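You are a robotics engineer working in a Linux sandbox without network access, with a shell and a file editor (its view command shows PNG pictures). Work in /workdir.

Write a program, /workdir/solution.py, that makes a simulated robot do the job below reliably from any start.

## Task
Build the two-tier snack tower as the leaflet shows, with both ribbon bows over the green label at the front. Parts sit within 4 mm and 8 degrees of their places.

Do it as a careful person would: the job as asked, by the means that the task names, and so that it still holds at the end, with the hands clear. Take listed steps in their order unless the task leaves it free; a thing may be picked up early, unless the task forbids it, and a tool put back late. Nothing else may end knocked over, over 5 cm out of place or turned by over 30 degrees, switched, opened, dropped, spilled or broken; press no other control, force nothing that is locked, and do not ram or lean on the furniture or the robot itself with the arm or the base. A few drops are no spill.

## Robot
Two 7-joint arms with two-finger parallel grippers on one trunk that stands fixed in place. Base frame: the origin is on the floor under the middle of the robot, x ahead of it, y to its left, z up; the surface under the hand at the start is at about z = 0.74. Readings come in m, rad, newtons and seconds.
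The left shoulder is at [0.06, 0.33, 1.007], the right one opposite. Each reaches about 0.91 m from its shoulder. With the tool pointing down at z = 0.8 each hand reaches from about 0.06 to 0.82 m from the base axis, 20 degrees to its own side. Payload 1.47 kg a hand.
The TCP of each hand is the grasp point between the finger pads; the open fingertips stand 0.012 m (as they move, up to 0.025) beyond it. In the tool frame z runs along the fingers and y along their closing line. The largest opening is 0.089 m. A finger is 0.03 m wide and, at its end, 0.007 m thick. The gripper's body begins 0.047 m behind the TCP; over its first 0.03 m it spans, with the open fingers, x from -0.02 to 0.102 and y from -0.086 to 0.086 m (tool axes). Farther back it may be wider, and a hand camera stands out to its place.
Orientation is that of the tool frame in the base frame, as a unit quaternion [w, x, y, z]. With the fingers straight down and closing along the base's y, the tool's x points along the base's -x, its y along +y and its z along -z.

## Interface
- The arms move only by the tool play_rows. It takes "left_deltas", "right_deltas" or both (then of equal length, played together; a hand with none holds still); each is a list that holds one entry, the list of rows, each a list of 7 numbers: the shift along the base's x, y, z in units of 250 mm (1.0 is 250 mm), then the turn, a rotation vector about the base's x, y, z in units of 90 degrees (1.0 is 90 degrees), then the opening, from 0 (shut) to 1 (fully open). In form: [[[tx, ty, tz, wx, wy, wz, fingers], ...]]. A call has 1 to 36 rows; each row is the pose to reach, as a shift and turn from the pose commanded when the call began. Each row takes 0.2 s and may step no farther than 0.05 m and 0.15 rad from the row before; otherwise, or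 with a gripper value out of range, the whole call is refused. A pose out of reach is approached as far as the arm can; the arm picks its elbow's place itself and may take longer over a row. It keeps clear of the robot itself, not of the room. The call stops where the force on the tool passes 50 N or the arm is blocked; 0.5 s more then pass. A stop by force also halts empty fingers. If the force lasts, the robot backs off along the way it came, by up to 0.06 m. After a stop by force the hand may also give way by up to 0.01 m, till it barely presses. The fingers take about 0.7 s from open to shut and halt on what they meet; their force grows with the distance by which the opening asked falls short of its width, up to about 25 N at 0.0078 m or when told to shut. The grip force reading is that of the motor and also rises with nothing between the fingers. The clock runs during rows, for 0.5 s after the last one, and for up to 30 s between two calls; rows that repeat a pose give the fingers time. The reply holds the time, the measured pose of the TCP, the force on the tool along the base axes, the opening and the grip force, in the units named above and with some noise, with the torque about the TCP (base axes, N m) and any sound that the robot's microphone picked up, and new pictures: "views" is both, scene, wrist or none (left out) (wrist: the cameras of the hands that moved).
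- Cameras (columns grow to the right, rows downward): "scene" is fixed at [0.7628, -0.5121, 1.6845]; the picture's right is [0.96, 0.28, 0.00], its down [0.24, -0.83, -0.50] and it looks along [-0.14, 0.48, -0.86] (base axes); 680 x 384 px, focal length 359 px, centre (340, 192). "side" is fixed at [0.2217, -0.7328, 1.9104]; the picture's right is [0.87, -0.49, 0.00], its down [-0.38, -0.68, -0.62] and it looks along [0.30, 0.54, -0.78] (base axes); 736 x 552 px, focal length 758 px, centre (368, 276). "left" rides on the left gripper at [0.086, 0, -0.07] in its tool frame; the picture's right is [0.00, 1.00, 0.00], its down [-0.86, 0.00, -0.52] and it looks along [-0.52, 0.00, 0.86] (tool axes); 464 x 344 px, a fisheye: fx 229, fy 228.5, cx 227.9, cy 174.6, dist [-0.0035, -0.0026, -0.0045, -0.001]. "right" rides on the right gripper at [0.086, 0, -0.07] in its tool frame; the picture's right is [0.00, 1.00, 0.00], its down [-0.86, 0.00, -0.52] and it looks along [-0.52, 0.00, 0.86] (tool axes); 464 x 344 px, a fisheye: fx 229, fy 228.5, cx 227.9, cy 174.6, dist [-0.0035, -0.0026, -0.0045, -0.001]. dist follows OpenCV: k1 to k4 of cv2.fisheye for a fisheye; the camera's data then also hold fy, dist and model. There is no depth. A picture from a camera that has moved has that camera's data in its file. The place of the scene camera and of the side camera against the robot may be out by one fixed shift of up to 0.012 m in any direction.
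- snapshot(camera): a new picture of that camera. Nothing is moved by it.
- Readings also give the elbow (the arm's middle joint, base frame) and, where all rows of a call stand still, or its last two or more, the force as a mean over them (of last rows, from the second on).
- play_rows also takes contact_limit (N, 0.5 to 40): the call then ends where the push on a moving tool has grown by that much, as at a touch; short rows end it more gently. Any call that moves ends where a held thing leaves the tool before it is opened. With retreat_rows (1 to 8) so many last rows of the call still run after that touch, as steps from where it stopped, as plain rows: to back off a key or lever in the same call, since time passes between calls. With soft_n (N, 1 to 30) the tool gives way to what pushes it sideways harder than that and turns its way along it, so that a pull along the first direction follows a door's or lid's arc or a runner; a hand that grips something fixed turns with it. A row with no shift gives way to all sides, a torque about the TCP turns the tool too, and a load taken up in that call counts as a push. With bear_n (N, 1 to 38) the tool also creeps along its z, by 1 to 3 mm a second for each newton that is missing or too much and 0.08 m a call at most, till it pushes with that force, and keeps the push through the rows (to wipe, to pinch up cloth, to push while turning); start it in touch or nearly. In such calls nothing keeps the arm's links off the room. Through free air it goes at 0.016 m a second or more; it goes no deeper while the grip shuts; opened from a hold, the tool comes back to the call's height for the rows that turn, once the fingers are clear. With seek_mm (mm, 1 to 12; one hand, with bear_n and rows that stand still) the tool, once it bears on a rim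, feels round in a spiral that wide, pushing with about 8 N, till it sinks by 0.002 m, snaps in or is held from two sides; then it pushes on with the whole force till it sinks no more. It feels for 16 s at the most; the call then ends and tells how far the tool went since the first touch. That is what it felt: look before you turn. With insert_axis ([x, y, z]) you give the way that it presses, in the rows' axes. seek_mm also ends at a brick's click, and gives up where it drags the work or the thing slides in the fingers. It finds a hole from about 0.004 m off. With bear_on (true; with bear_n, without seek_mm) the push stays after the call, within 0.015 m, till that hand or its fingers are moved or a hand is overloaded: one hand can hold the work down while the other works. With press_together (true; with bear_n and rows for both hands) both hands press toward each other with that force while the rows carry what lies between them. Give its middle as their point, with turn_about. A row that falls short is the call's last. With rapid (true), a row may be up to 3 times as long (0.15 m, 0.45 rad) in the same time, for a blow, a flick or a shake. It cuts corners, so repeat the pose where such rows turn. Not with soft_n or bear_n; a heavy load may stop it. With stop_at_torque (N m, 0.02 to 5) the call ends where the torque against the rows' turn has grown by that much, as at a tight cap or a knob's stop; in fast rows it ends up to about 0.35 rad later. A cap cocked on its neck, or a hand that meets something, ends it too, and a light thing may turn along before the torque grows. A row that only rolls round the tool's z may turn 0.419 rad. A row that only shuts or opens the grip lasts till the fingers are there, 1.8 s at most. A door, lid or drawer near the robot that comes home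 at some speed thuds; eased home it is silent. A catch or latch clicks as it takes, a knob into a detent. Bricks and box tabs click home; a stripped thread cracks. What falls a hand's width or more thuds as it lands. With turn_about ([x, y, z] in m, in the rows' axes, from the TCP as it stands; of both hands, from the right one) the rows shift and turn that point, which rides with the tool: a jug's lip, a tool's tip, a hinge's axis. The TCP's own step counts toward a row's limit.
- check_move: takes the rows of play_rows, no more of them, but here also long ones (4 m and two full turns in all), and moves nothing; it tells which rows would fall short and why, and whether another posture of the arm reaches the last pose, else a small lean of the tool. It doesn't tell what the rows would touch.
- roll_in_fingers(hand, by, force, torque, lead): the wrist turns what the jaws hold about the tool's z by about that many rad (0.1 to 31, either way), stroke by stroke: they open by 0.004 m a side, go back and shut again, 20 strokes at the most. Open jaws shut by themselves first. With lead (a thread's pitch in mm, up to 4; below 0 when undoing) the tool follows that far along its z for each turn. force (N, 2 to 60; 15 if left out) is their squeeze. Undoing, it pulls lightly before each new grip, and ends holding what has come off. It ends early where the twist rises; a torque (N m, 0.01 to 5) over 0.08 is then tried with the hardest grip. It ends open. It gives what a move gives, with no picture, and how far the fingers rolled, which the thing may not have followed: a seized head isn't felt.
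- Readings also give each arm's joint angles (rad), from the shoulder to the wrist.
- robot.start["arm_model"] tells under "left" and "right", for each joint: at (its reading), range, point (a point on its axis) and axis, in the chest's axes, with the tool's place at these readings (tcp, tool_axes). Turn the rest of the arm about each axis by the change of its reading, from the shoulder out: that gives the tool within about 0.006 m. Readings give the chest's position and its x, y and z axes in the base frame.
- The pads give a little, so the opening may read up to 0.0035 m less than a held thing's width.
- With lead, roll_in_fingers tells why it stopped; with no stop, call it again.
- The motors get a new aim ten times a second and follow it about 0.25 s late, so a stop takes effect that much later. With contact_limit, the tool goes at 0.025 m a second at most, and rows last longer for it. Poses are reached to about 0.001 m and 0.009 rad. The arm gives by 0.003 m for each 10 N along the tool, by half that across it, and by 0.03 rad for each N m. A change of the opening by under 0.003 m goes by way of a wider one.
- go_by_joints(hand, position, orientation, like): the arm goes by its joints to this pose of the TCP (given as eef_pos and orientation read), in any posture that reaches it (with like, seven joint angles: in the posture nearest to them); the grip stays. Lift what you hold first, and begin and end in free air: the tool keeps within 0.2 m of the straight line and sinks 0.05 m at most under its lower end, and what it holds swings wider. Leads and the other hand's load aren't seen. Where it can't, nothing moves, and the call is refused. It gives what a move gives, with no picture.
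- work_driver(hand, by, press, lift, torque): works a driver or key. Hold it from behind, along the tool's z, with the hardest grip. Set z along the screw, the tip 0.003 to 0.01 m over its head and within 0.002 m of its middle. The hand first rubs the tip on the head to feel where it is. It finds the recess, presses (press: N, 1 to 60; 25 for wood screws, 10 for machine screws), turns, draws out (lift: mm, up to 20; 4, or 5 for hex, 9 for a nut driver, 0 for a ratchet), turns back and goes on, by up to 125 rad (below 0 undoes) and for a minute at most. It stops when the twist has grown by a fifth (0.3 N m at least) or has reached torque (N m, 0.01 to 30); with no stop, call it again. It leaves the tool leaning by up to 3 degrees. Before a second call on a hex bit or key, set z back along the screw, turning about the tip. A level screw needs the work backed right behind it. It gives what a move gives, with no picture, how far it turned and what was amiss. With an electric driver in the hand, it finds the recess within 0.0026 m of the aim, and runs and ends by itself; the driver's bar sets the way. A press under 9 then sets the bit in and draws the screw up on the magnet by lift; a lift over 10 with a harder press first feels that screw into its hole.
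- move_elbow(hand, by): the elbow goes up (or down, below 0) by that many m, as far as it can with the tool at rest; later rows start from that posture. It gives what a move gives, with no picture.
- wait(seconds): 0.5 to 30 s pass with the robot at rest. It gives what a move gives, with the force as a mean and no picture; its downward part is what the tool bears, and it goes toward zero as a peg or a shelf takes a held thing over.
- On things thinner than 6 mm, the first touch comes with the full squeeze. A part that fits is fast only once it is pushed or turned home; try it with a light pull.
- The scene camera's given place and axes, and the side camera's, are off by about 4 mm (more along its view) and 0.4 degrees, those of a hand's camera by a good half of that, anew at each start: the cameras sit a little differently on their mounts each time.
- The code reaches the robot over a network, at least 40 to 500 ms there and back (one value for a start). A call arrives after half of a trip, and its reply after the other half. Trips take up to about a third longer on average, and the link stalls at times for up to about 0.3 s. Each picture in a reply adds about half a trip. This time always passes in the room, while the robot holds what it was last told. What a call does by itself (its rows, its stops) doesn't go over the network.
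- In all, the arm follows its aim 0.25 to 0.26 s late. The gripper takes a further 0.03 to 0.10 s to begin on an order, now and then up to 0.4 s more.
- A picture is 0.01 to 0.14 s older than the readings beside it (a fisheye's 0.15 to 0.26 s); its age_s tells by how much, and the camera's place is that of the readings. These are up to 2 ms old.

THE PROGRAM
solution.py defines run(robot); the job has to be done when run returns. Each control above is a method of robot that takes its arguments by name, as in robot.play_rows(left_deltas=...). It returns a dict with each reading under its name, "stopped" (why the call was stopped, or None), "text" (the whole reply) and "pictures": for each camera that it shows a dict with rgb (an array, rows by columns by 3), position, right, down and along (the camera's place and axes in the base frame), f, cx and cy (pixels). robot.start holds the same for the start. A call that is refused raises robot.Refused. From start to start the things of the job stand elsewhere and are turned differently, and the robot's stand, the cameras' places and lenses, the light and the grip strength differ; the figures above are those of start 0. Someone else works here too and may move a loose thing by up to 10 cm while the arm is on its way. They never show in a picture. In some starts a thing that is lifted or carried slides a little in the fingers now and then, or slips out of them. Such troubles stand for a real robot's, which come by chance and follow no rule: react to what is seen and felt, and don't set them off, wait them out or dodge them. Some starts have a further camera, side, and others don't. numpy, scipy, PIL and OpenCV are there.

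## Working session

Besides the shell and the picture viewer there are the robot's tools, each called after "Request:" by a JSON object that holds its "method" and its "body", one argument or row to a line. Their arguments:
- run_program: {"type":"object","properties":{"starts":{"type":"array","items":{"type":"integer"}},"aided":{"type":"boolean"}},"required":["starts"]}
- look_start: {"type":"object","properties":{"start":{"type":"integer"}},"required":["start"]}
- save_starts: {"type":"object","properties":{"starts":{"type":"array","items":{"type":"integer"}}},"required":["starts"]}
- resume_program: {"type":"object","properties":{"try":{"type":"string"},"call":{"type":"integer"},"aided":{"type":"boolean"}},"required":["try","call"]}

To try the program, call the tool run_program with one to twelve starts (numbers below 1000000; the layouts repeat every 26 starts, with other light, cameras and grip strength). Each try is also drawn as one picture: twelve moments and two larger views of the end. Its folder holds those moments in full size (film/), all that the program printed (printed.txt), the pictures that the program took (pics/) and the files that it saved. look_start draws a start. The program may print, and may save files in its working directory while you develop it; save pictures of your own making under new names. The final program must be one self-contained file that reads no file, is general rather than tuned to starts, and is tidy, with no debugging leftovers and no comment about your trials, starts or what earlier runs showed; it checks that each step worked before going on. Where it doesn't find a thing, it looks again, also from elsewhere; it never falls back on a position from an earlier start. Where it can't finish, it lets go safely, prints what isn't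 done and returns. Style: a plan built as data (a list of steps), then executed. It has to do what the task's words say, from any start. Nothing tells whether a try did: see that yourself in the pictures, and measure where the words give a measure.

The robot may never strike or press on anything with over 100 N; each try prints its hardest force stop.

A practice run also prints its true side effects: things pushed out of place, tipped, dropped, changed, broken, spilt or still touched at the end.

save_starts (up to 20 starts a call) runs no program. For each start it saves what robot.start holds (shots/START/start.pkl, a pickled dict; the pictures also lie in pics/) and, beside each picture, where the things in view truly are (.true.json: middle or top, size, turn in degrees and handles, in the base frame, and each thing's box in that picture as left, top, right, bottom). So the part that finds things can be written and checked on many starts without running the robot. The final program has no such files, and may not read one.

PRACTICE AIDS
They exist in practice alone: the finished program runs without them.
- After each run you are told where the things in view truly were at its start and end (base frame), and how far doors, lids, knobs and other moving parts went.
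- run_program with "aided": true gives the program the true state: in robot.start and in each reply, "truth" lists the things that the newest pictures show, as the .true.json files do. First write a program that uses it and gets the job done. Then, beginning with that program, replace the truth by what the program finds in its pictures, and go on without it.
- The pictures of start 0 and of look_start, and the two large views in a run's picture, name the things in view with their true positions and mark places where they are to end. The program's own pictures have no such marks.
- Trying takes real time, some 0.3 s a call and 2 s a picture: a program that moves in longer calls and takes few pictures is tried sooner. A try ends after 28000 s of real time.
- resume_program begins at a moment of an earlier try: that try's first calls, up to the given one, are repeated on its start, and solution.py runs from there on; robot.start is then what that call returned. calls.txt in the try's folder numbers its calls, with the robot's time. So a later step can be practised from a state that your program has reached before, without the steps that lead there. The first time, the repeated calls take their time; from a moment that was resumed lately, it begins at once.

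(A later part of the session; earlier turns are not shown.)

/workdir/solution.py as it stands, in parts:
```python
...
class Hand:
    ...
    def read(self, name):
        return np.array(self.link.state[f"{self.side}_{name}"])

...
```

View /tmp/v/a.png

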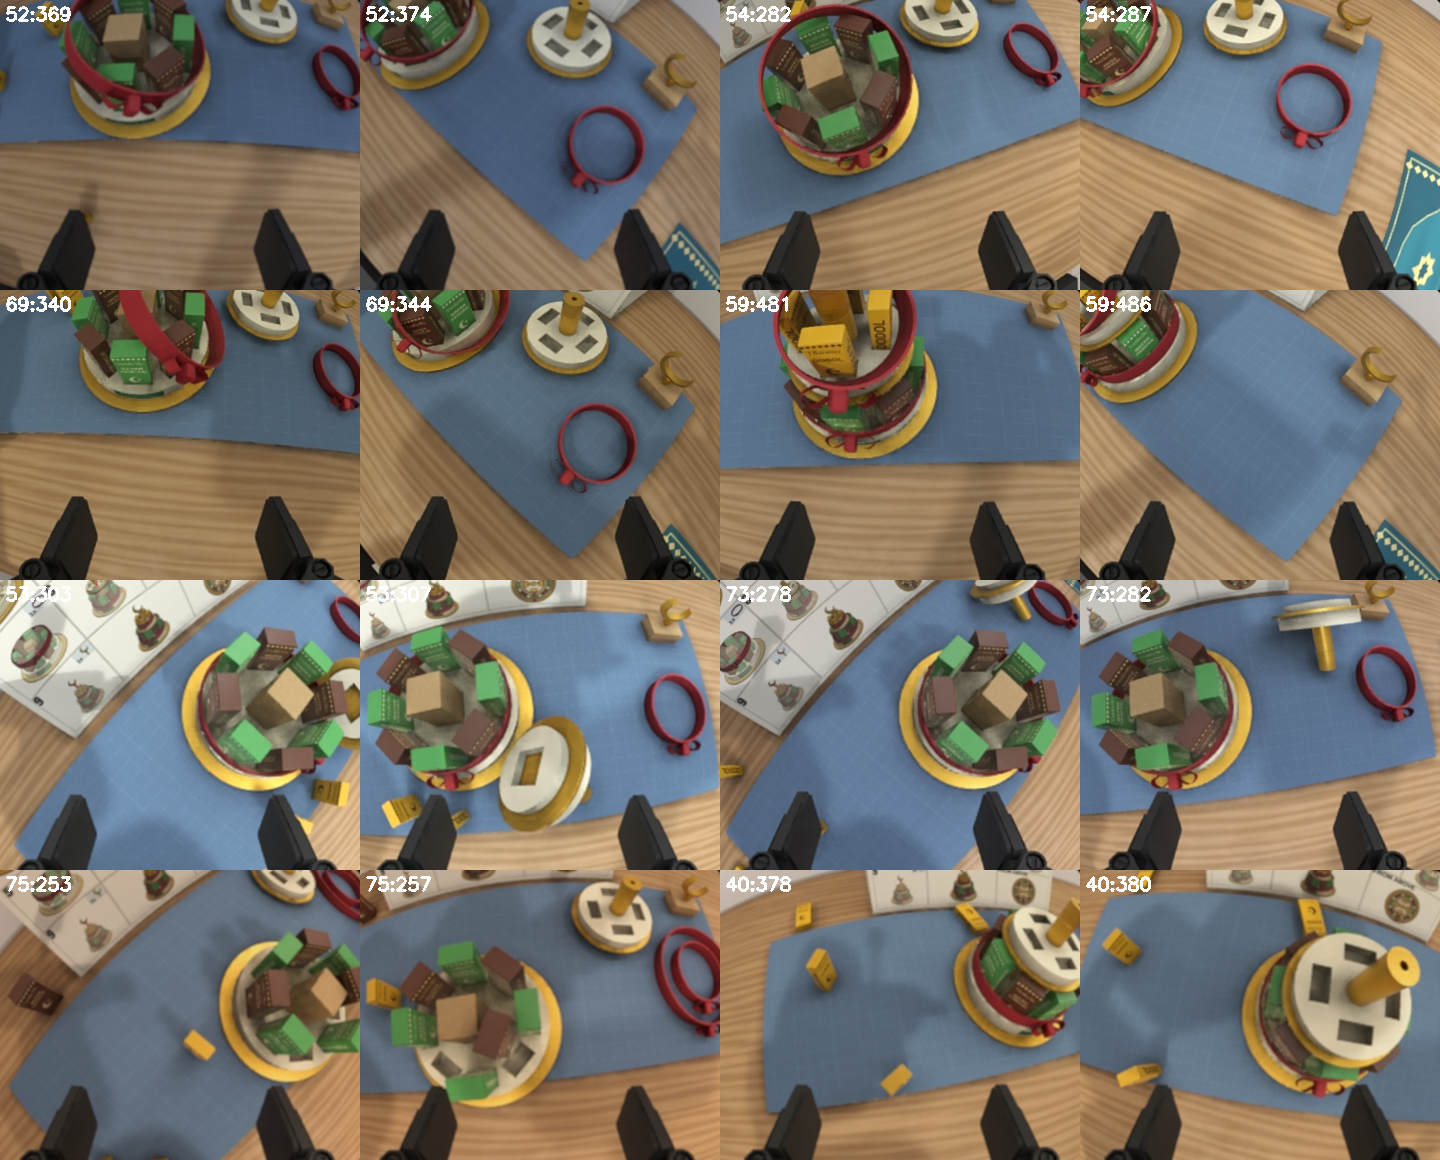

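```bash
cd /workdir; grep -E "follow" runs/021_start59/notes.txt | sed 's/[][]/ /g' | awk '{n=NF; d=sqrt($(n-5)^2+$(n-4)^2); if(d>2.5) print}' | head -8; grep -B3 -A3 -E "SOUGHT" runs/021_start59/notes.txt | grep -E "INSERT|SOUGHT|follow" | cut -c1-140 | head -12; echo; grep -E "brown" runs/021_start72/notes.txt | grep -E "search|flip|fetch|DROP|Trouble|INSERT" | cut -c1-130 | head -40
```

```text
 117  follow base  -9.67 -0.56  0.    1.89 0.947 301
 134  follow base  -6.48 -3.2   0.    1.28 0.961 308
 163  follow base  -6.94 -6.43  0.    1.45 0.981 210
[80] INSERT put a green pack at the back of the base [-0.09  0.03 14.3 ] 0.153 [ 0.6  0.1 -0.2]
[81] SOUGHT [-0.09  0.88 -2.7 ] 0.407 [-0.6 -0.1  0.4]
[85] follow base [0.15 0.25 0.  ] 0.0128 1 107
[112] INSERT put a green pack at the right of the base [-0.48 -1.17 17.57] 0.586 [-0.6 -1.   0.8]
[113] SOUGHT [-7.67 -2.22 17.16] 0.931 [ 2.6 -0.8  5.3]
[117] follow base [-9.67 -0.56  0.  ] 1.89 0.947 301
[119] follow base [-0.1   0.04  0.  ] 0.0077 0.959 197
[129] INSERT put a green pack at the right of the base [ 3.12 -4.39 36.24] 0.84 [ 0.4 -1.6  2.7]
[130] SOUGHT [-3.28 -4.04 17.76] 1.06 [ 4.9 -0.2  3.3]
[134] follow base [-6.48 -3.2   0.  ] 1.28 0.961 308
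[138] INSERT put a green pack at the right of the base [ 0.35 -1.22 16.92] 0.51 [ 0.6 -1.8  0.1]
[139] SOUGHT [-4.92 -7.64 16.68] 0.899 [2.4 1.9 5. ]

[35] search brown pack [0.5325 0.158  0.795 ] 7795 0.91 0.81
[35] search brown pack [0.7981 0.4086 0.786 ] 4699 0.91 0.78
[35] search brown pack [0.7996 0.2159 0.786 ] 4846 0.88 0.78
[35] search brown pack [0.6419 0.4174 0.786 ] 4299 0.9 0.83
[193] fetch right brown pack [0.5325 0.158  0.795 ] slant 8.54e-07 0.022 0.007 0.119
[210] INSERT put a brown pack at the back right of the base [-0.1199  0.2381 -0.6417] 0.183 [-0.2 -1.2  0.3]
[213] fetch left brown pack [0.6419 0.4174 0.786 ] slant 0 0.022 0.007 1.59e-06
[224] Trouble, put a brown pack at the back left of the base: the brown pack slipped out of the fingers.
[231] search brown pack [0.6721 0.4401 0.759 ] 2247 0.93 0.83
[231] fetch left brown pack [0.7996 0.2159 0.786 ] slant 15 0.022 0.007 0.000514
[241] DROP brown pack 0.09 [0.7076 0.0507 0.9176]
[243] Trouble, put a brown pack at the back left of the base: the brown pack slipped out of the fingers.
[250] search brown pack [0.757  0.0114 0.768 ] 2605 0.93 0.87
[250] fetch left brown pack [0.7981 0.4086 0.786 ] slant 15 0.022 0.007 0.00233
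[267] INSERT put a brown pack at the back left of the base [ 0.16 -0.55 16.74] 0.152 [-0.1 -0.3 -0.6]
[275] INSERT put a brown pack at the back left of the base [ 0.62 -0.21 16.14] 0.284 [-0.3  0.3  0.5]
[279] fetch left brown pack [0.6721 0.4401 0.759 ] slant 45 0.022 0.007 1.15
[298] fetch right brown pack [0.3988 0.0435 0.786 ] slant 0 0.022 0.007 1.88e-05
[314] INSERT put a brown pack at the front right of the base [ 0.4575 -0.7593 -0.7786] 0.352 [-0.5 -0.3 -0.8]
[317] fetch left brown pack [0.757  0.0114 0.768 ] slant 15 0.022 0.007 0.639
[336] fetch left brown pack [0.3987 0.0429 0.759 ] slant 45 0.022 0.007 1.22
[342] Trouble, put a brown pack at the front left of the base: the brown pack is not where it was.
[351] search brown pack [0.3621 0.0017 0.759 ] 3210 0.89 0.76
[351] fetch left brown pack [0.3621 0.0017 0.759 ] slant 45 0.022 0.007 1.31
[369] fetch right brown pack [0.398  0.0442 0.786 ] slant 0 0.022 0.007 6.21e-05
[385] INSERT put a brown pack at the front left of the base [-0.644   0.4202  0.6523] 0.182 [0.9 0.4 0.1]
```

```bash
cd /workdir/dev; ls; wc -l p*; cat build.sh; ls tools; ls ../runs | tail -15
```

```text
base.py
build.sh
camlib.py
env.py
held.pkl
old
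old_hand.txt
p0_debug.py
p1_geometry.py
p2_robot.py
p3_view.py
p4_shapes.py
p5_fit.py
p6_scene.py
p7_hand.py
p8_planner.py
p9_builder.py
tools
    61 p0_debug.py
   129 p1_geometry.py
   133 p2_robot.py
   147 p3_view.py
   198 p4_shapes.py
   208 p5_fit.py
   286 p6_scene.py
   211 p7_hand.py
   369 p8_planner.py
   518 p9_builder.py
  2260 total
#!/bin/bash
cd /workdir/dev
if [ "$1" = final ]; then cat p[1-9]_*.py | grep -v '#dbg$' > ../solution.py; else cat p0_debug.py p[1-9]_*.py > ../solution.py; fi
python3 -m py_compile ../solution.py && wc -l ../solution.py; rm -rf ../__pycache__
collect.py
ed.py
ends.py
exp1.py
exp2.py
fake.py
heldshow.py
heldtest.py
leaf.pkl
rec.py
resume.py
runfake.sh
runscene.sh
scenetest.py
sheet.py
sum.py
sum.sh
020_start43
020_start46
020_start47
020_start51
020_start60
021_start40
021_start52
021_start53
021_start54
021_start59
021_start64
021_start69
021_start72
021_start73
021_start75
```

```bash
cd /workdir/dev; ./build.sh final; cp ../solution.py /workdir/dev/backup_final_2200.py; wc ../solution.py; python3 -c "import ast;ast.parse(open('/workdir/solution.py').read())"; cat p4_shapes*
```

```text
2167 ../solution.py
  2167  13219 110273 ../solution.py
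# ---------------------------------------------------------------- the parts' shapes

TABLE, MAT_TOP = 0.740, 0.749
MAT_SIZE = np.array([0.32, 0.84])
BASE_TOP, BASE_POCKET_DEPTH, BASE_POCKET_RING = 0.032, 0.018, 0.066
TIER_TOP, TIER_POCKET_DEPTH, TIER_POCKET_RING, TIER_SOCKET_DEPTH, POST_TOP = 0.032, 0.014, 0.036, 0.010, 0.100
PIN_LENGTH, STAND_TOP = 0.028, 0.036
ROUNDING = 0.00022


def circle(radius, count=48, centre=(0, 0), span=(0, 360)):
    angles = np.radians(np.linspace(*span, count, endpoint=False))
    return radius * np.c_[np.cos(angles), np.sin(angles)] + centre


def oblong(x, y, frame=pose()):
    return apply(frame, np.array([(-x, -y, 0), (x, -y, 0), (x, y, 0), (-x, y, 0)]) / 2)[:, :2]


def level(points, height):
    return np.c_[points, np.full(len(points), height)]


def pieces(outline, pitch):
    """Middles and lengths (as vectors) of short pieces along a closed outline."""
    middles, vectors = [], []
    for a, b in zip(outline, np.roll(outline, -1, 0)):
        count = max(1, round(np.linalg.norm(b - a) / pitch))
        middles += [a + (b - a) * (k + 0.5) / count for k in range(count)]
        vectors += [(b - a) / count] * count
    return np.array(middles), np.array(vectors)


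def rim(outline, height, side=1, walled=True):
    """Edge points as rows: place, direction, normals of the two faces, and whether they meet sharply."""
    middles, vectors = pieces(outline, max(0.004, np.ptp(outline, axis=0).max() / 30))
    along = unit(level(vectors, 0))
    face = np.tile(side * Z, (len(along), 1))
    return np.c_[level(middles, height), along, face, np.cross(along, Z) if walled else face, np.ones(len(along))]


def uprights(outline, bottom, top, pitch=0.005):
    after = np.cross(unit(level(np.roll(outline, -1, 0) - outline, 0)), Z)
    before = np.roll(after, 1, 0)
    sharp = (after * before).sum(1) < 0.5
    count = max(1, round((top - bottom) / pitch))
    return np.vstack([np.c_[level(outline, z), np.tile(Z, (len(outline), 1)), before, after, sharp]
                      for z in bottom + (np.arange(count) + 0.5) * (top - bottom) / count])


def prism_edges(outline, bottom, top):
    return np.vstack([rim(outline, top), rim(outline, bottom, -1), uprights(outline, bottom, top)])


def cap(outline, height, pitch, side=1, holes=()):
    """Patches of a level face as rows: place, and normal times area."""
    low, size = outline.min(0), np.ptp(outline, axis=0)
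    counts = np.maximum(1, np.round(size / pitch)).astype(int)
    points = low + (np.indices(counts).reshape(2, -1).T + 0.5) * size / counts
    inside = [[cv2.pointPolygonTest(loop.astype(np.float32), point.tolist(), False) > 0 for point in points]
              for loop in (outline, *holes)]
    points = points[np.array(inside[0]) & ~np.any(inside[1:], 0)]
    return np.c_[level(points, height), np.tile(side * Z * np.prod(size / counts), (len(points), 1))]


def wall(outline, bottom, top, pitch):
    middles, vectors = pieces(outline, pitch)
    count = max(1, round((top - bottom) / pitch))
    step = (top - bottom) / count
    return np.vstack([np.c_[level(middles, bottom + (k + 0.5) * step), np.cross(level(vectors, 0), Z) * step]
                      for k in range(count)])


def prism_patches(outline, bottom, top, pitch):
    return np.vstack([cap(outline, top, pitch), cap(outline, bottom, pitch, -1), wall(outline, bottom, top, pitch)])


def moved(frame, rows):
    """Edge or patch rows in another frame."""
    out = rows.copy()
    for k in range(0, rows.shape[1] - 2, 3):
        out[:, k:k + 3] = rows[:, k:k + 3] @ frame[:3, :3].T
    out[:, :3] += frame[:3, 3]
    return out


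@dataclass(eq=False)
class Shape:
    """A kind of thing. Its frame has the origin in the middle of its foot, z up and its front toward -x."""
    name: str
    colours: tuple
    edges: np.ndarray
    patches: np.ndarray
    solids: list
    rests: list = field(default_factory=lambda: [pose()])
    size: tuple = None
    symmetries: list = field(default_factory=lambda: [pose()])

    def __post_init__(self):
        self.middle = (self.edges[:, :3].min(0) + self.edges[:, :3].max(0)) / 2
        self.radius = np.linalg.norm(self.edges[:, :3] - self.middle, axis=1).max()


def box_shape(name, colour, thick, wide, tall, may_lie=True):
    outline = oblong(thick, wide)
    lying = [shift(z=thick / 2) @ turn(Y, 90), shift(z=wide / 2) @ turn(X, 90)][:may_lie * (1 + (thick != wide))]
    ends = [pose(), shift(z=tall) @ turn(X, 180)][:1 + (thick == wide)]
    edges = prism_edges(oblong(thick - 2 * ROUNDING, wide - 2 * ROUNDING), ROUNDING, tall - ROUNDING)
    return Shape(name, (colour,), edges, prism_patches(outline, 0, tall, wide / 4),
                 [solid(shift(z=tall / 2), (thick / 2, wide / 2, tall / 2))],
                 [pose()] + [rest @ shift(z=-tall / 2) for rest in lying], (thick, wide, tall),
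                 [end @ turn(Z, angle) for end in ends for angle in range(0, 360, 90 if thick == wide else 180)])


def pocket(ring, degrees, height):
    """The frame of a pocket, so many degrees round from the front."""
    return turn(Z, degrees) @ shift(-ring, 0, height)


def base_shape():
    holes = [oblong(0.024, 0.040, pocket(BASE_POCKET_RING, a, 0)) for a in range(0, 360, 45)] + [oblong(0.042, 0.042)]
    white = circle(0.0895, 96)
    edges = [rim(hole, BASE_TOP, walled=False) for hole in holes] + [rim(white, BASE_TOP)]
    return Shape("base", (WHITE, YELLOW, PAPER), np.vstack(edges), cap(white, BASE_TOP, 0.009, holes=holes),
                 [drum(0.108, 0, 0.012), drum(0.0895, 0, BASE_TOP)])


def label_shape():
    patches = np.array([np.r_[pocket(0.0895, angle, height)[:3, 3], -1.6e-5 * turn(Z, angle)[:3, 0]]
                        for angle in np.arange(-15, 16, 2.5) for height in (0.018, 0.022, 0.026)])
    return Shape("label", (GREEN,), patches, patches, [])


def tier_shape():
    holes = [oblong(0.018, 0.034, pocket(TIER_POCKET_RING, a, 0)) for a in range(0, 360, 90)]
    white, post = circle(0.058, 64), circle(0.013, 32)
    edges = [rim(hole, TIER_TOP, walled=False) for hole in holes] + [rim(white, TIER_TOP), rim(post, POST_TOP)]
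    edges += [uprights(post, TIER_TOP + 0.01, POST_TOP), rim(circle(0.0035, 12), POST_TOP, walled=False)]
    return Shape("upper tier", (WHITE, YELLOW, PAPER), np.vstack(edges),
                 cap(white, TIER_TOP, 0.007, holes=holes + [post]),
                 [drum(0.049, 0, 0.010), drum(0.066, 0.010, 0.014), drum(0.058, 0.010, TIER_TOP),
                  drum(0.013, TIER_TOP, POST_TOP)], symmetries=[turn(Z, angle) for angle in range(0, 360, 90)])


def hoop_shape(name, radius):
    tall, thick = 0.026, 0.003
    outer, inner = circle(radius, 72), circle(radius - thick, 72)[::-1]
    knot = oblong(0.018, 0.014, shift(-radius - 0.009))
    edges = np.vstack([prism_edges(outer, 0, tall), prism_edges(inner, 0, tall), rim(knot, 0.024)])
    crown = np.c_[level(circle(radius - thick / 2, 36), tall), np.tile(Z * thick * radius * np.pi / 18, (36, 1))]
    patches = np.vstack([wall(outer[::2], 0, tall, 0.012), wall(inner[::2], 0, tall, 0.012), crown,
                         prism_patches(knot, 0.002, 0.024, 0.007)])
    band = [solid(pocket(radius - thick / 2, a, tall / 2), (thick / 2, radius * np.pi / 24, tall / 2))
            for a in range(0, 360, 15)]
    bow = block((-radius - 0.017, -radius), (-0.029, 0.029), (0.002, 0.024))
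    return Shape(name, (RED,), edges, patches, band + [bow], size=(2 * radius, 2 * radius, tall))


def topper_shape():
    centre, half = np.array([0, 0.040]), 0.006
    hollow = centre + 0.0053 * np.array([math.cos(math.radians(126)), math.sin(math.radians(126))])
    crescent = np.vstack([circle(0.0258, 26, centre, (173, 440)), circle(0.0227, 24, hollow, (419, 174))])
    neck, pin = circle(0.007, 16), circle(0.00275, 16)
    upright = pose(axes=np.array([Y, Z, X]).T)
    across = uprights(crescent, -half, half, 0.002)
    blade = [rim(crescent, half), rim(crescent, -half, -1), across[np.linalg.norm(across[:, :2] - centre, axis=1) > 0.025]]
    edges = np.vstack([moved(upright, np.vstack(blade)), uprights(neck, 0, 0.012), rim(neck, 0, -1),
                       uprights(pin, 0.004 - PIN_LENGTH, -0.002, 0.003), rim(circle(0.001, 12), -PIN_LENGTH, -1)])
    patches = np.vstack([moved(upright, cap(crescent, side * half, 0.003, side)) for side in (1, -1)]
                        + [moved(upright, wall(crescent[::2], -half, half, 0.007)), wall(neck[::2], 0, 0.014, 0.005),
                           wall(pin[::4], -PIN_LENGTH, 0, 0.005)])
    solids = [solid(shift(z=centre[1]) @ upright, (0, 0, half), disc=0.0258),
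              drum(0.007, 0, 0.014), drum(0.00275, -PIN_LENGTH, 0)]
    rests = [shift(z=STAND_TOP)] + [shift(z=0.0068) @ turn(Y, a) @ shift(z=-0.02) for a in (90, -90)]
    return Shape("crescent topper", (YELLOW,), edges, patches, solids, rests)


def leaflet_shape():
    slope = shift(-0.005, 0, 0.005) @ turn(Y, -60) @ shift(0.153)
    sheet = oblong(0.306, 0.42)
    return Shape("leaflet", (PAPER, WHITE, CARD, BROWN, YELLOW, GREEN, RED), moved(slope, rim(sheet, 0, walled=False)),
                 moved(slope, cap(sheet, 0, 0.025)),
                 [solid(slope @ shift(z=-0.002), (0.153, 0.21, 0.002)), block((0.02, 0.17), (-0.21, 0.21), (0, 0.004)),
                  block((0.135, 0.17), (-0.21, 0.21), (0, 0.25))])


MAT = Shape("mat", (BLUE,), rim(oblong(*MAT_SIZE), MAT_TOP - TABLE), cap(oblong(*MAT_SIZE), MAT_TOP - TABLE, 0.025), [])
LEAFLET, BASE, TIER, TOPPER = leaflet_shape(), base_shape(), tier_shape(), topper_shape()
LABEL = label_shape()
LARGE_HOOP, SMALL_HOOP = hoop_shape("large hoop", 0.0855), hoop_shape("small hoop", 0.052)
COLUMN = box_shape("card column", CARD, 0.040, 0.040, 0.094)
GREEN_PACK = box_shape("green pack", GREEN, 0.022, 0.038, 0.092)
BROWN_PACK = box_shape("brown pack", BROWN, 0.022, 0.038, 0.092)
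TOFFEE = box_shape("toffee bar", YELLOW, 0.016, 0.032, 0.070)
STAND = box_shape("topper's stand", CARD, 0.036, 0.056, STAND_TOP, may_lie=False)
BOXES, HOOPS = (COLUMN, GREEN_PACK, BROWN_PACK, TOFFEE), (LARGE_HOOP, SMALL_HOOP)
```

```bash
cd /workdir/dev; cat p5_fit.py p6_scene.py
```

```text
# ---------------------------------------------------------------- fitting shapes to pictures

LEVEL_SPREAD = (0.005, 0.005, 0, 0, 0, 0.1)
FREE_SPREAD = (0.005, 0.005, 0.005, 0.1, 0.1, 0.1)
SEATED_SPREAD = (0.002, 0.002, 0.001, 0.02, 0.02, 0.04)
HELD_SPREAD = (0.002, 0.0007, 0.0015, 0.006, 0.03, 0.006)
LINEAR = np.linspace(0, 1, 256) ** 2.5


def nudged(frame, middle, changes, axes=np.eye(3)):
    """The frame, shifted and turned about its middle by changes (n, 6) given along some axes."""
    changes, centre = np.atleast_2d(changes), apply(frame, middle)
    spins = Rotation.from_rotvec(changes[:, 3:] @ axes.T).as_matrix()
    out = np.tile(np.eye(4), (len(changes), 1, 1))
    out[:, :3, :3] = spins @ frame[:3, :3]
    out[:, :3, 3] = centre + changes[:, :3] @ axes.T + spins @ (frame[:3, 3] - centre)
    return out


def coverage(patches, frames, views, maps):
    """For each pose: the evidence summed over the patches' pixels, and the number of those that count."""
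    frames = np.reshape(frames, (-1, 4, 4))
    score, area = np.zeros((2, len(frames)))
    points, normals = patches[:, :3].T.astype(np.float32), patches[:, 3:].T.astype(np.float32)
    offsets = (points * normals).sum(0)
    for view, weights in zip(views, maps):
        local = (inv(view.eye) @ frames).astype(np.float32)
        middles = local[:, :3, :3] @ points.mean(1) + local[:, :3, 3]
        reach = np.ptp(points, axis=1).max() / 2
        chosen = np.nonzero(middles[:, 2] + reach > 0.6 * np.linalg.norm(middles, axis=1))[0]
        for part in np.array_split(chosen, len(chosen) // 400 + 1):
            if len(part):
                axes, places = local[part, :3, :3], local[part, :3, 3]
                x, y, z = np.moveaxis(axes @ points + places[..., None], 1, 0)
                facing = -(places[:, None] @ axes)[:, 0] @ normals - offsets
                square = x * x + y * y + z * z
                size = np.maximum(facing, 0) / (square * np.sqrt(square)) * view.focal[0] ** 2
                found = sample(weights, *view.pixels(x, y, z))
                score[part] += (size * found).sum(1)
                area[part] += (size * np.minimum(2 * np.abs(found), 1)).sum(1)
    return score, area


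def guesses(shape, rest, views, maps, ground, count, rng):
    """Poses at rest that put a point of the shape on a pixel of its colour."""
    spots = [np.nonzero(weights > 0.6) for weights in maps]
    total = sum(len(rows) for rows, _ in spots)
    out = [np.zeros((0, 4, 4))]
    for view, (rows, columns) in zip(views, spots):
        picks = rng.integers(len(rows) or 1, size=count * len(rows) // max(total, 1))
        rays = view.rays(columns[picks], rows[picks])
        frames = np.tile(np.eye(4), (len(picks), 1, 1))
        frames[:, :3, :3] = about(2, rng.uniform(-np.pi, np.pi, len(picks)))
        frames = frames @ rest
        patches = shape.patches[rng.integers(len(shape.patches), size=len(picks))]
        points = (frames[:, :3, :3] @ patches[:, :3, None])[..., 0] + frames[:, :3, 3]
        normals = (frames[:, :3, :3] @ patches[:, 3:, None])[..., 0]
        lengths = (MAT_TOP + points[:, 2] - view.eye[2, 3]) / np.minimum(rays[:, 2], -1e-3)
        frames[:, :2, 3] += (view.eye[:3, 3] + lengths[:, None] * rays - points)[:, :2]
        frames[:, 2, 3] += ground(frames[:, :3, :3] @ shape.middle + frames[:, :3, 3])
        out.append(frames[((normals * rays).sum(1) < 0) & (rays[:, 2] < -0.4)])
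    return np.concatenate(out)


def climb(shape, frame, views, maps, spread, rng, rounds=7, axes=np.eye(3)):
    """The pose near the given one that covers its colour best, and its score."""
    for scale in np.geomspace(1, 0.12, rounds):
        changes = rng.normal(size=(90, 6)) * spread * scale * (rng.random((90, 6)) < 0.7)
        changes[0] = 0
        scores = coverage(shape.patches, nudged(frame, shape.middle, changes, axes), views, maps)[0]
        order = np.argsort(-scores)
        frames = nudged(frame, shape.middle, [changes[order[0]], changes[order[:8]].mean(0)], axes)
        scores = coverage(shape.patches, frames, views, maps)[0]
        frame = frames[scores.argmax()]
    return frame, scores.max()


def visible_edges(shape, frame, view, others):
    """The rows of the shape's edges that this view can show; the last column now tells creases from the outline."""
    eye = view.eye[:3, 3]
    edges = moved(frame, shape.edges)
    sight = unit(eye - edges[:, :3])
    a, b = (sight * edges[:, 6:9]).sum(1), (sight * edges[:, 9:12]).sum(1)
    crease = (edges[:, 12] > 0) & (np.minimum(a, b) > 0.08)
    border = (np.maximum(a, b) > 0.05 * edges[:, 12]) & (np.minimum(a, b) <= 0)
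    chosen = np.nonzero((crease | border) & (sight @ view.eye[:3, 2] < -0.3))[0]
    pixels = view.project(edges[chosen, :3])
    seen = sample(view.colours, *pixels.T, UNSEEN, cv2.INTER_NEAREST)[0] != UNSEEN if len(chosen) else []
    chosen = chosen[seen]
    own = shape.solids if shape in (BASE, TIER) else []
    points = edges[chosen, :3]
    blocked = hidden(points, eye, [*others, *view.robot], 0.0015) | hidden(points, eye, own and placed(frame, own), -0.001)
    return np.c_[shape.edges[:, :12], crease][chosen[~blocked]]


def edge_normals(view, edges, frame):
    """The pixels of edge points, and the directions across the edges there."""
    pixels, ahead = (view.project(apply(frame, edges[:, :3] + way * edges[:, 3:6])) for way in (0, 0.001))
    return pixels, unit(ahead - pixels)[:, ::-1] * [1, -1]


def find_edges(view, pixels, normals, reach, colours, outline):
    """How far along each normal the picture has its edge, in pixels, and how strong that is."""
    steps = np.arange(-reach - 1.5, reach + 1.6, 0.5)
    lines = pixels[:, None] + steps[:, None] * normals[:, None]
    sideways = normals[:, None, ::-1] * [1, -1]
    light = sum(LINEAR[sample(view.image, *np.moveaxis(lines + k * sideways, -1, 0))] for k in (-1.2, 0, 1.2)) / 3
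    light = ndimage.gaussian_filter1d(light, 1.0, axis=1, mode="nearest")
    scale = 102 / (light.mean(1, keepdims=True) + 0.002) ** 0.6
    slopes = np.linalg.norm((light[:, 3:-1] - light[:, 1:-3]) * scale, axis=-1)
    middle, before, after = slopes[:, 1:-1], slopes[:, :-2], slopes[:, 2:]
    peaks = (middle >= before) & (middle >= after)
    offsets = steps[3:-3] + peaks * 0.25 * (after - before) / np.maximum(2 * middle - before - after, 1e-6)
    own = np.isin(sample(view.colours, *np.moveaxis(lines, -1, 0), UNSEEN, cv2.INTER_NEAREST), colours)
    change = ndimage.gaussian_filter1d(np.abs(np.diff(own.astype(float), axis=1)), 2.5, axis=1)[:, 3:-2]
    strengths = middle * peaks
    appeal = np.sqrt(strengths) * np.exp(-0.8 * (offsets / reach) ** 2) * (1 + 12 * change * outline[:, None])
    best = np.arange(len(pixels)), appeal.argmax(1)
    return offsets[best] * (appeal[best] > 0), strengths[best]


@dataclass
class Fit:
    frame: np.ndarray
    support: float
    count: int


def fit(shape, frame, views, spread=LEVEL_SPREAD, others=(), reach=5, pivot=None, mount_spread=(0,) * 6):
    """Lay the shape's edges on the pictures' edges.

    The spread tells how far the pose may be out, about the shape's middle or along the axes of a
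    pivot frame. With a mount spread, the camera's place on its mount is set right too.
    """
    middle, axes = (shape.middle, np.eye(3)) if pivot is None else (apply(inv(frame), pivot[:3, 3]), pivot[:3, :3])
    spread = np.array([*spread, *mount_spread], float)
    free, change = np.nonzero(spread)[0], np.zeros(12)
    support = count = 0
    for span in (reach, reach, (reach + 2) / 2, 2.5, 2, 2):
        trials = change + np.vstack([np.zeros(12), 1e-4 * np.eye(12)[free]])
        frames = nudged(frame, middle, trials[:, :6], axes)
        mounts = np.array([twist(trial[6:]) for trial in trials])
        if span >= 2.5:
            shown = [visible_edges(shape, frames[0], view, others) for view in views]
        slopes, misses, strengths = [], [], []
        for view, edges in zip(views, shown):
            if len(edges):
                local = inv(view.eye @ mounts) @ frames
                points = edges[:, :3] @ local[:, :3, :3].swapaxes(1, 2) + local[:, None, :3, 3]
                pixels = np.stack(view.pixels(*np.moveaxis(points, -1, 0)), -1)
                normals = edge_normals(view, edges, frames[0])[1]
                miss, strength = find_edges(view, pixels[0], normals, round(2 * span) / 2, shape.colours, 1 - edges[:, 12])
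                slopes.append(((pixels[1:] - pixels[0]) * normals).sum(-1).T / 1e-4)
                misses.append(miss)
                strengths.append(strength)
        if not misses:
            break
        slopes, misses, strengths = np.vstack(slopes), np.concatenate(misses), np.concatenate(strengths)
        step, trust = np.zeros(len(free)), np.clip(strengths / 12, 0, 1) ** 2
        for width in (span, span / 2, span / 4):
            weights = trust / (1 + ((misses - slopes @ step) / width) ** 2) ** 2
            step = np.linalg.solve((slopes.T * weights) @ slopes + np.diag(spread[free] ** -2),
                                   slopes.T @ (weights * misses) - change[free] / spread[free] ** 2)
        change[free] += step
        support = np.mean((np.abs(misses - slopes @ step) < 0.8) & (strengths > 4))
        count = len(misses)
    if change[6:].any():
        views[0].camera.mount = views[0].camera.mount @ twist(change[6:])
    return Fit(nudged(frame, middle, change[:6], axes)[0], float(support), count)


def fit_held(shape, frame, tool, view, others, rng):
    """Fit a shape between the pads, where it may have slid or swung round since it had this frame."""
    play = 1 if shape in BOXES else 2
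    pads, spread = tool @ shift(z=0.012), np.array(HELD_SPREAD) * (1, play, 1, play, 1, play ** 2)
    down = np.r_[unit(-tool[2, :3] * [1, 0, 1]), 0, 0, 0]

    def merit(result):
        move = inv(pads) @ result.frame @ inv(frame) @ pads
        change = np.r_[move[:3, 3], Rotation.from_matrix(move[:3, :3]).as_rotvec()]
        change -= 0.6 * max(change @ down, 0) * down
        return result.support - 0.055 * np.log1p(((change / spread) ** 2).sum())

    best = Fit(frame, 0, 0)
    for count, scale, slide in ((1, 0, 0), (20, 1, 0.004), (30, 2, 0.012), (20, 1, 0.003)):
        changes = rng.normal(size=(count, 6)) * spread * scale * np.tile((1, 0.5), 3)
        changes += np.outer(rng.uniform(-slide / 2, slide, count), down)
        starts = nudged(best.frame, apply(inv(best.frame), pads[:3, 3]), changes, tool[:3, :3])
        best = max([best, *(fit(shape, start, [view], spread, others, 4, pads) for start in starts)], key=merit)
    return best


def presence(shape, frame, views, others):
    """How many of the pixels that should show the shape have its colour, and how many have another."""
    patches, right, wrong = moved(frame, shape.patches), 0.0, 0.0
    for view in views:
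        sight = view.eye[:3, 3] - patches[:, :3]
        sizes = (sight * patches[:, 3:]).sum(1) / np.linalg.norm(sight, axis=1) ** 3 * view.focal[0] ** 2
        chosen = (sizes > 0) & (unit(sight) @ view.eye[:3, 2] < -0.55)
        chosen[chosen] = ~hidden(patches[chosen, :3], view.eye[:3, 3], others, 0.002)
        if chosen.any():
            labels = sample(view.labels, *view.project(patches[chosen, :3]).T, UNSEEN, cv2.INTER_NEAREST)[0]
            own = np.isin(labels, shape.colours)
            right += sizes[chosen] @ own
            wrong += sizes[chosen] @ (~own & (labels < VAGUE))
    return right, wrong


# ---------------------------------------------------------------- what stands where

STOCK = {BASE: 1, TIER: 1, LARGE_HOOP: 1, SMALL_HOOP: 1, GREEN_PACK: 4, BROWN_PACK: 4, TOFFEE: 4, TOPPER: 1, COLUMN: 1}
TABLE_SPAN = np.array([(-0.41, 0.365), (-0.76, 0.67)])
NOTHING = np.zeros((0, 17))

# How high above the table a fallen thing lies on these parts of the tower.
LEDGES = {BASE: BASE_TOP, COLUMN: 0.106, TIER: 0.130, TOFFEE: 0.186}


class Trouble(Exception):
    """A step went wrong in a way that a fresh look may put right."""


class Blocked(Trouble):
    """An arm did not get to where it was sent."""


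@dataclass(eq=False)
class Thing:
    """A thing on the table. Once it is in its place, `step` is the step that put it there."""
    shape: Shape
    frame: np.ndarray
    step: object = None

    @property
    def solids(self):
        return placed(self.frame, self.shape.solids)

    @property
    def middle(self):
        return apply(self.frame, self.shape.middle)


def spun(frame, angles):
    return np.array([frame @ turn(Z, angle) for angle in angles])


def fits(shape, frame, place, slack=1.0):
    """Whether a part sits in its place as closely as the task asks, with a little to spare."""
    distance, angle = apart(frame @ pose(shape.middle), place @ pose(shape.middle))
    return distance < 0.0037 * slack and angle < 7 * slack


def lettering(shape, frame, views):
    """Above zero where the lettered half of a pack's faces is the upper one in its frame."""
    thick, wide, tall = shape.size
    across, along = np.meshgrid(np.array([-0.36, -0.3, -0.24, 0.24, 0.3, 0.36]) * wide, np.linspace(0.04, 0.96, 46) * tall)
    vote = 0.0
    for view in views:
        sight = apply(inv(frame), view.eye[:3, 3]) - shape.middle
        face = np.dstack([np.full(across.shape, np.sign(sight[0]) * thick / 2), across, along])
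        columns, rows = np.moveaxis(view.project(apply(frame, face)), -1, 0)
        shown = np.isin(sample(view.labels, columns, rows, UNSEEN, cv2.INTER_NEAREST), shape.colours)
        if shown.mean() > 0.9 and abs(unit(sight)[0]) > 0.3:
            red = np.log(sample(view.image, columns, rows)[..., 0] + 10.0).mean(1)
            ink = np.abs(red - ndimage.gaussian_filter1d(red, 3, mode="nearest"))
            vote += (ink[25:-2].sum() - ink[2:-25].sum()) * abs(sight[0]) / np.linalg.norm(sight) ** 3
    return vote


class Scene:
    """The mat and the things on the table, as the pictures have shown them."""

    def __init__(self, plan):
        self.plan, self.mat = plan, None
        self.things, self.carried = [], []
        self.rng = np.random.default_rng(0)

    def all(self, *shapes):
        return [thing for thing in self.things if thing.shape in shapes]

    def one(self, shape):
        if not self.all(shape):
            raise Trouble(f"the {shape.name} is not in sight")
        return self.all(shape)[0]

    def loose(self, *shapes):
        return [thing for thing in self.all(*shapes) if thing.step is None]

    def missing(self):
        return [shape for shape, count in STOCK.items() if len(self.all(shape)) + self.carried.count(shape) < count]

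    def solids(self, *but):
        return np.vstack([NOTHING] + [thing.solids for thing in self.things if thing not in but])

    def room(self):
        """Table, mat and the two walls."""
        (near, far), (right, left) = TABLE_SPAN
        return placed(self.mat, [block((near, far), (right, left), (-0.1, 0)),
                                 block(*np.outer(MAT_SIZE / 2, (-1, 1)), (-0.05, MAT_TOP - TABLE)),
                                 block((far, far + 0.2), (-1, 1), (0, 1.5)), block((-1, 1), (left, left + 0.2), (0, 1.5))])

    def inside_mat(self, points):
        """How far points lie inside the mat's edge."""
        return (MAT_SIZE / 2 - np.abs(apply(inv(self.mat), points)[..., :2])).min(-1)

    def ground(self, points):
        return np.where(self.inside_mat(points) > 0, MAT_TOP, TABLE)

    def on_table(self, points):
        local = apply(inv(self.mat), points)[..., :2]
        return ((local > TABLE_SPAN[:, 0]) & (local < TABLE_SPAN[:, 1])).all(-1)

    def tower(self):
        return [thing for thing in self.things if thing.step or thing.shape is BASE]

    def seated(self, shape):
        return next((thing for thing in self.all(shape) if thing.step), None)

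    def move_tower(self, part, frame):
        """Move the whole tower so that one of its parts has this frame."""
        change = frame @ inv(part.frame)
        for thing in self.tower():
            thing.frame = change @ thing.frame

    def open_steps(self):
        return [step for step in self.plan if step.host and not any(thing.step is step for thing in self.things)]

    def place(self, step):
        """The pose that a step's part is to have; None while what bears it is not in its own place."""
        hosts = [thing for thing in self.all(step.host) if thing.step or thing.shape is BASE]
        return hosts[0].frame @ step.offset if hosts else None

    def recognise(self):
        """Mark the loose things that sit in a step's place."""
        for step in self.plan:
            if step in self.open_steps() and (place := self.place(step)) is not None:
                for thing, symmetry in itertools.product(self.loose(step.shape), step.shape.symmetries):
                    if fits(step.shape, thing.frame @ symmetry, place):
                        thing.frame, thing.step = thing.frame @ symmetry, step
                        break

    def find_mat(self, views):
        maps = [evidence(view.labels, MAT.colours) for view in views]
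        frames = np.array([shift(x, y, TABLE) for x in np.arange(0.35, 0.9, 0.02) for y in np.arange(-0.4, 0.4, 0.02)])
        frame = frames[coverage(MAT.patches, frames, views, maps)[0].argmax()]
        self.mat = climb(MAT, frame, views, maps, (0.02, 0.02, 0, 0, 0, 0), self.rng)[0]

    def find_leaflet(self, views):
        starts = [self.mat @ shift(x, y) for x in (0.18, 0.21) for y in np.arange(-0.12, 0.13, 0.03)]
        best = max((fit(LEAFLET, start, views, (0.01, 0.01, 0, 0, 0, 0.03), reach=12) for start in starts),
                   key=lambda result: result.support)
        note("leaflet", (inv(self.mat) @ best.frame)[:3, 3], heading(best.frame), best.support)  #dbg
        self.things = [Thing(LEAFLET, best.frame)] + [thing for thing in self.things if thing.shape is not LEAFLET]

    def maps(self, shape, views, but=()):
        """The evidence for a shape in each view, without that which other things account for."""
        rivals = self.solids(*but, *[thing for thing in self.things if not set(thing.shape.colours) & set(shape.colours)])
        out = [evidence(view.labels, shape.colours) for view in views]
        return [np.where(view.outline(rivals, 2), np.minimum(weights, 0) * 0.3, weights) for view, weights in zip(views, out)]

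    def at_rest(self, shape, frame):
        """The level pose on the table that the frame is close to, if there is one."""
        middle = apply(frame, shape.middle)
        for rest in shape.rests:
            up = rest[2, :3] * (np.sign(frame[2, :3] @ rest[2, :3]) if shape in BOXES else 1)
            slant = np.cross(frame[:3, :3] @ up, Z)
            height = self.ground(middle) + apply(rest, shape.middle)[2]
            if frame[2, :3] @ up > math.cos(math.radians(9)) and abs(middle[2] - height) < 0.0065:
                spin = unit(slant) * math.asin(np.linalg.norm(slant))
                return nudged(frame, shape.middle, np.r_[0, 0, height - middle[2], spin])[0]
        return None

    def refine(self, shape, frame, views, others):
        """Fit the edges: level on the table where that suits them, else freely."""
        free = fit(shape, frame, views, FREE_SPREAD, others)
        rest = self.at_rest(shape, frame)
        rest = self.at_rest(shape, free.frame) if rest is None else rest
        if rest is None or shape is TOPPER:
            return free
        rested = fit(shape, rest, views, LEVEL_SPREAD, others)
        return rested if rested.support > 0.75 * free.support - 0.05 else free

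    def starts(self, shape, views, maps):
        """Rough poses at which the shape covers pixels of its colour, on the table or on the tower."""
        found, others = [], np.vstack([self.solids(*self.all(STAND)), self.room()[2:]])
        towers = self.all(BASE)
        ledges = {LEDGES[thing.shape] for thing in self.tower() if thing.shape in LEDGES}
        for rest, height in itertools.product(shape.rests, (0, *sorted(ledges))):
            frames = guesses(shape, shift(z=height) @ rest, views, maps, self.ground, 4000, self.rng)
            middles = frames[:, :3, :3] @ shape.middle + frames[:, :3, 3]
            frames = frames[np.linalg.norm((middles - towers[0].middle)[:, :2], axis=1) < 0.12 if height else self.on_table(middles)]
            frames = frames[np.argsort(-coverage(shape.patches, frames, views, maps)[0])[:60]]
            frames = frames[clearance(placed(frames, shape.solids), others) > -0.014]
            for _ in range(2):
                if len(frames):
                    found.append(climb(shape, frames[0], views, maps, (0.008, 0.008, 0, 0, 0, 0.5), self.rng))
                    frames = frames[np.abs(frames - frames[0]).max((1, 2)) > 0.3]
        found.sort(key=lambda pair: -pair[1])
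        frames = [frame for frame, score in found if score > max(0.3 * found[0][1], 30)][:4]
        if not frames:
            return []
        if shape in HOOPS:
            frames = spun(frames[0], range(0, 360, 3))
            return [frames[coverage(shape.patches, frames, views, maps)[0].argmax()]]
        if shape in (BASE, TIER):
            results = [fit(shape, frame, views, 2 * np.array(LEVEL_SPREAD), others, 10) for frame in spun(frames[0], range(0, 90, 15))]
            return [max(results, key=lambda result: result.support).frame]
        tilted = frames[:2] + [frames[0] @ turn(Z, 180)] * (shape is TOPPER)
        spread = (0.006, 0.006, 0.008, 0.25, 0.25, 0.2)
        return frames + [climb(shape, frame, views, maps, spread, self.rng, 10)[0] for frame in tilted]

    def search(self, shape, views):
        """The pose of the surest further thing of this shape, or None."""
        maps, best, merit = self.maps(shape, views), None, 0
        steps = [step for step in self.open_steps() if step.shape is shape]
        places = [self.place(step) for step in steps + [step.makeshift for step in steps] if step]
        results = [fit(shape, place, views, SEATED_SPREAD, self.solids()) for place in places if place is not None]
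        for result in results + [self.refine(shape, start, views, self.solids()) for start in self.starts(shape, views, maps)]:
            (score,), (area,) = coverage(shape.patches, result.frame, views, maps)
            if score > max(150, 0.5 * area) and result.support > max(0.3, 1.1 - score / area):
                worth = score / area + result.support + 0.15 * math.log(score)
                if worth > merit:
                    best, merit = result.frame, worth
                    info = round(score), round(score / area, 2), round(result.support, 2)  #dbg
        if best is not None: note("search", shape.name, apply(best, shape.middle), *info)  #dbg
        return best

    def complete(self, views):
        """Add the missing things that the views show."""
        for shape in self.missing():
            while shape in self.missing() and (frame := self.search(shape, views)) is not None:
                self.things.append(Thing(shape, frame))
                self.orient(self.things[-1], views)
                self.recognise()

    def orient(self, thing, views):
        """Settle a new thing's front or top, and the stand that an upright topper must be in."""
        if thing.shape is BASE:
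            sides = spun(thing.frame, range(0, 360, 90))
            maps = [(view.labels == GREEN) - 1.0 * np.isin(view.labels, (PAPER, WHITE)) for view in views]
            thing.frame = sides[coverage(LABEL.patches, sides, views, maps)[0].argmax()]
        elif thing.shape is TOPPER and thing.frame[2, 2] > 0.9 and thing.frame[2, 3] < MAT_TOP + 0.05:
            foot = pose(np.r_[thing.frame[:2, 3], self.ground(thing.frame[:3, 3])]) @ turn(Z, heading(thing.frame))
            self.things = [other for other in self.things if other.shape is not STAND] + [Thing(STAND, foot)]
        elif thing.shape in BOXES[1:] and lettering(thing.shape, thing.frame, views) < (-1.5 if thing.frame[2, 2] > 0.9 else 0):
            note("flip", thing.shape.name, thing.middle, lettering(thing.shape, thing.frame, views))  #dbg
            thing.frame = thing.frame @ shift(z=thing.shape.size[2]) @ turn(X, 180)

    def review(self, views, others):
        """The loose things and seated snacks of which the views show neither colour nor edges where they were."""
        gone = []
        for thing in [thing for thing in self.all(*STOCK) if not thing.step or thing.shape in BOXES[1:]]:
            hiding = np.vstack([self.solids(thing), others])
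            right, wrong = presence(thing.shape, thing.frame, views, hiding)
            allowed = max(450, 3 * right) if thing.step else max(120, 0.4 * right)
            if wrong > allowed and not (thing.shape is BASE and self.seated(LARGE_HOOP)):
                result = fit(thing.shape, thing.frame, views, SEATED_SPREAD, hiding)
                if result.support < 0.52:
                    note("gone", thing.shape.name, thing.middle, round(right), round(wrong), result.support, result.count)  #dbg
                    gone.append(thing)
        return gone

    def follow(self, views, others):
        """Fit the tower anew by its top tier; tell whether the views bear it out or show too little to say."""
        top = self.seated(TIER) or self.one(BASE)
        hiding = np.vstack([self.solids(top), others])
        result = fit(top.shape, top.frame, views, np.array(SEATED_SPREAD if top.step else LEVEL_SPREAD) / 2, hiding)
        if result.support < 0.75:
            rival = fit(top.shape, top.frame, views, 2 * np.array(LEVEL_SPREAD), hiding, reach=14)
            result = rival if rival.support > result.support + 0.2 else result
        note("follow", top.shape.name, (result.frame - top.frame)[:3, 3] * 1e3, apart(result.frame, top.frame)[1], result.support, result.count)  #dbg
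        if result.support > 0.7 and result.count > 20:
            self.move_tower(top, result.frame)
        return result.support > 0.45 or result.count <= 20

    def find_tower(self, views):
        """Look for a base that has been moved. Its load goes with it."""
        base, tower, things = self.one(BASE), self.tower(), self.things
        self.things = [thing for thing in things if thing not in tower]
        frame, self.things = self.search(BASE, views), things
        if frame is not None:
            alike = spun(frame, range(0, 360, 45 if tower[1:] else 90))
            self.move_tower(base, min(alike, key=lambda turned: apart(turned, base.frame)[1]))

    def update(self, views):
        """Forget the things that have left their places, follow the tower and look for all that is missing."""
        gone = self.review(views, NOTHING)
        self.things = [thing for thing in self.things if thing not in gone or thing.shape is BASE]
        if self.all(BASE) and (self.one(BASE) in gone or not self.follow(views, NOTHING)):
            self.find_tower(views)
        self.complete(views)
        self.recognise()
```

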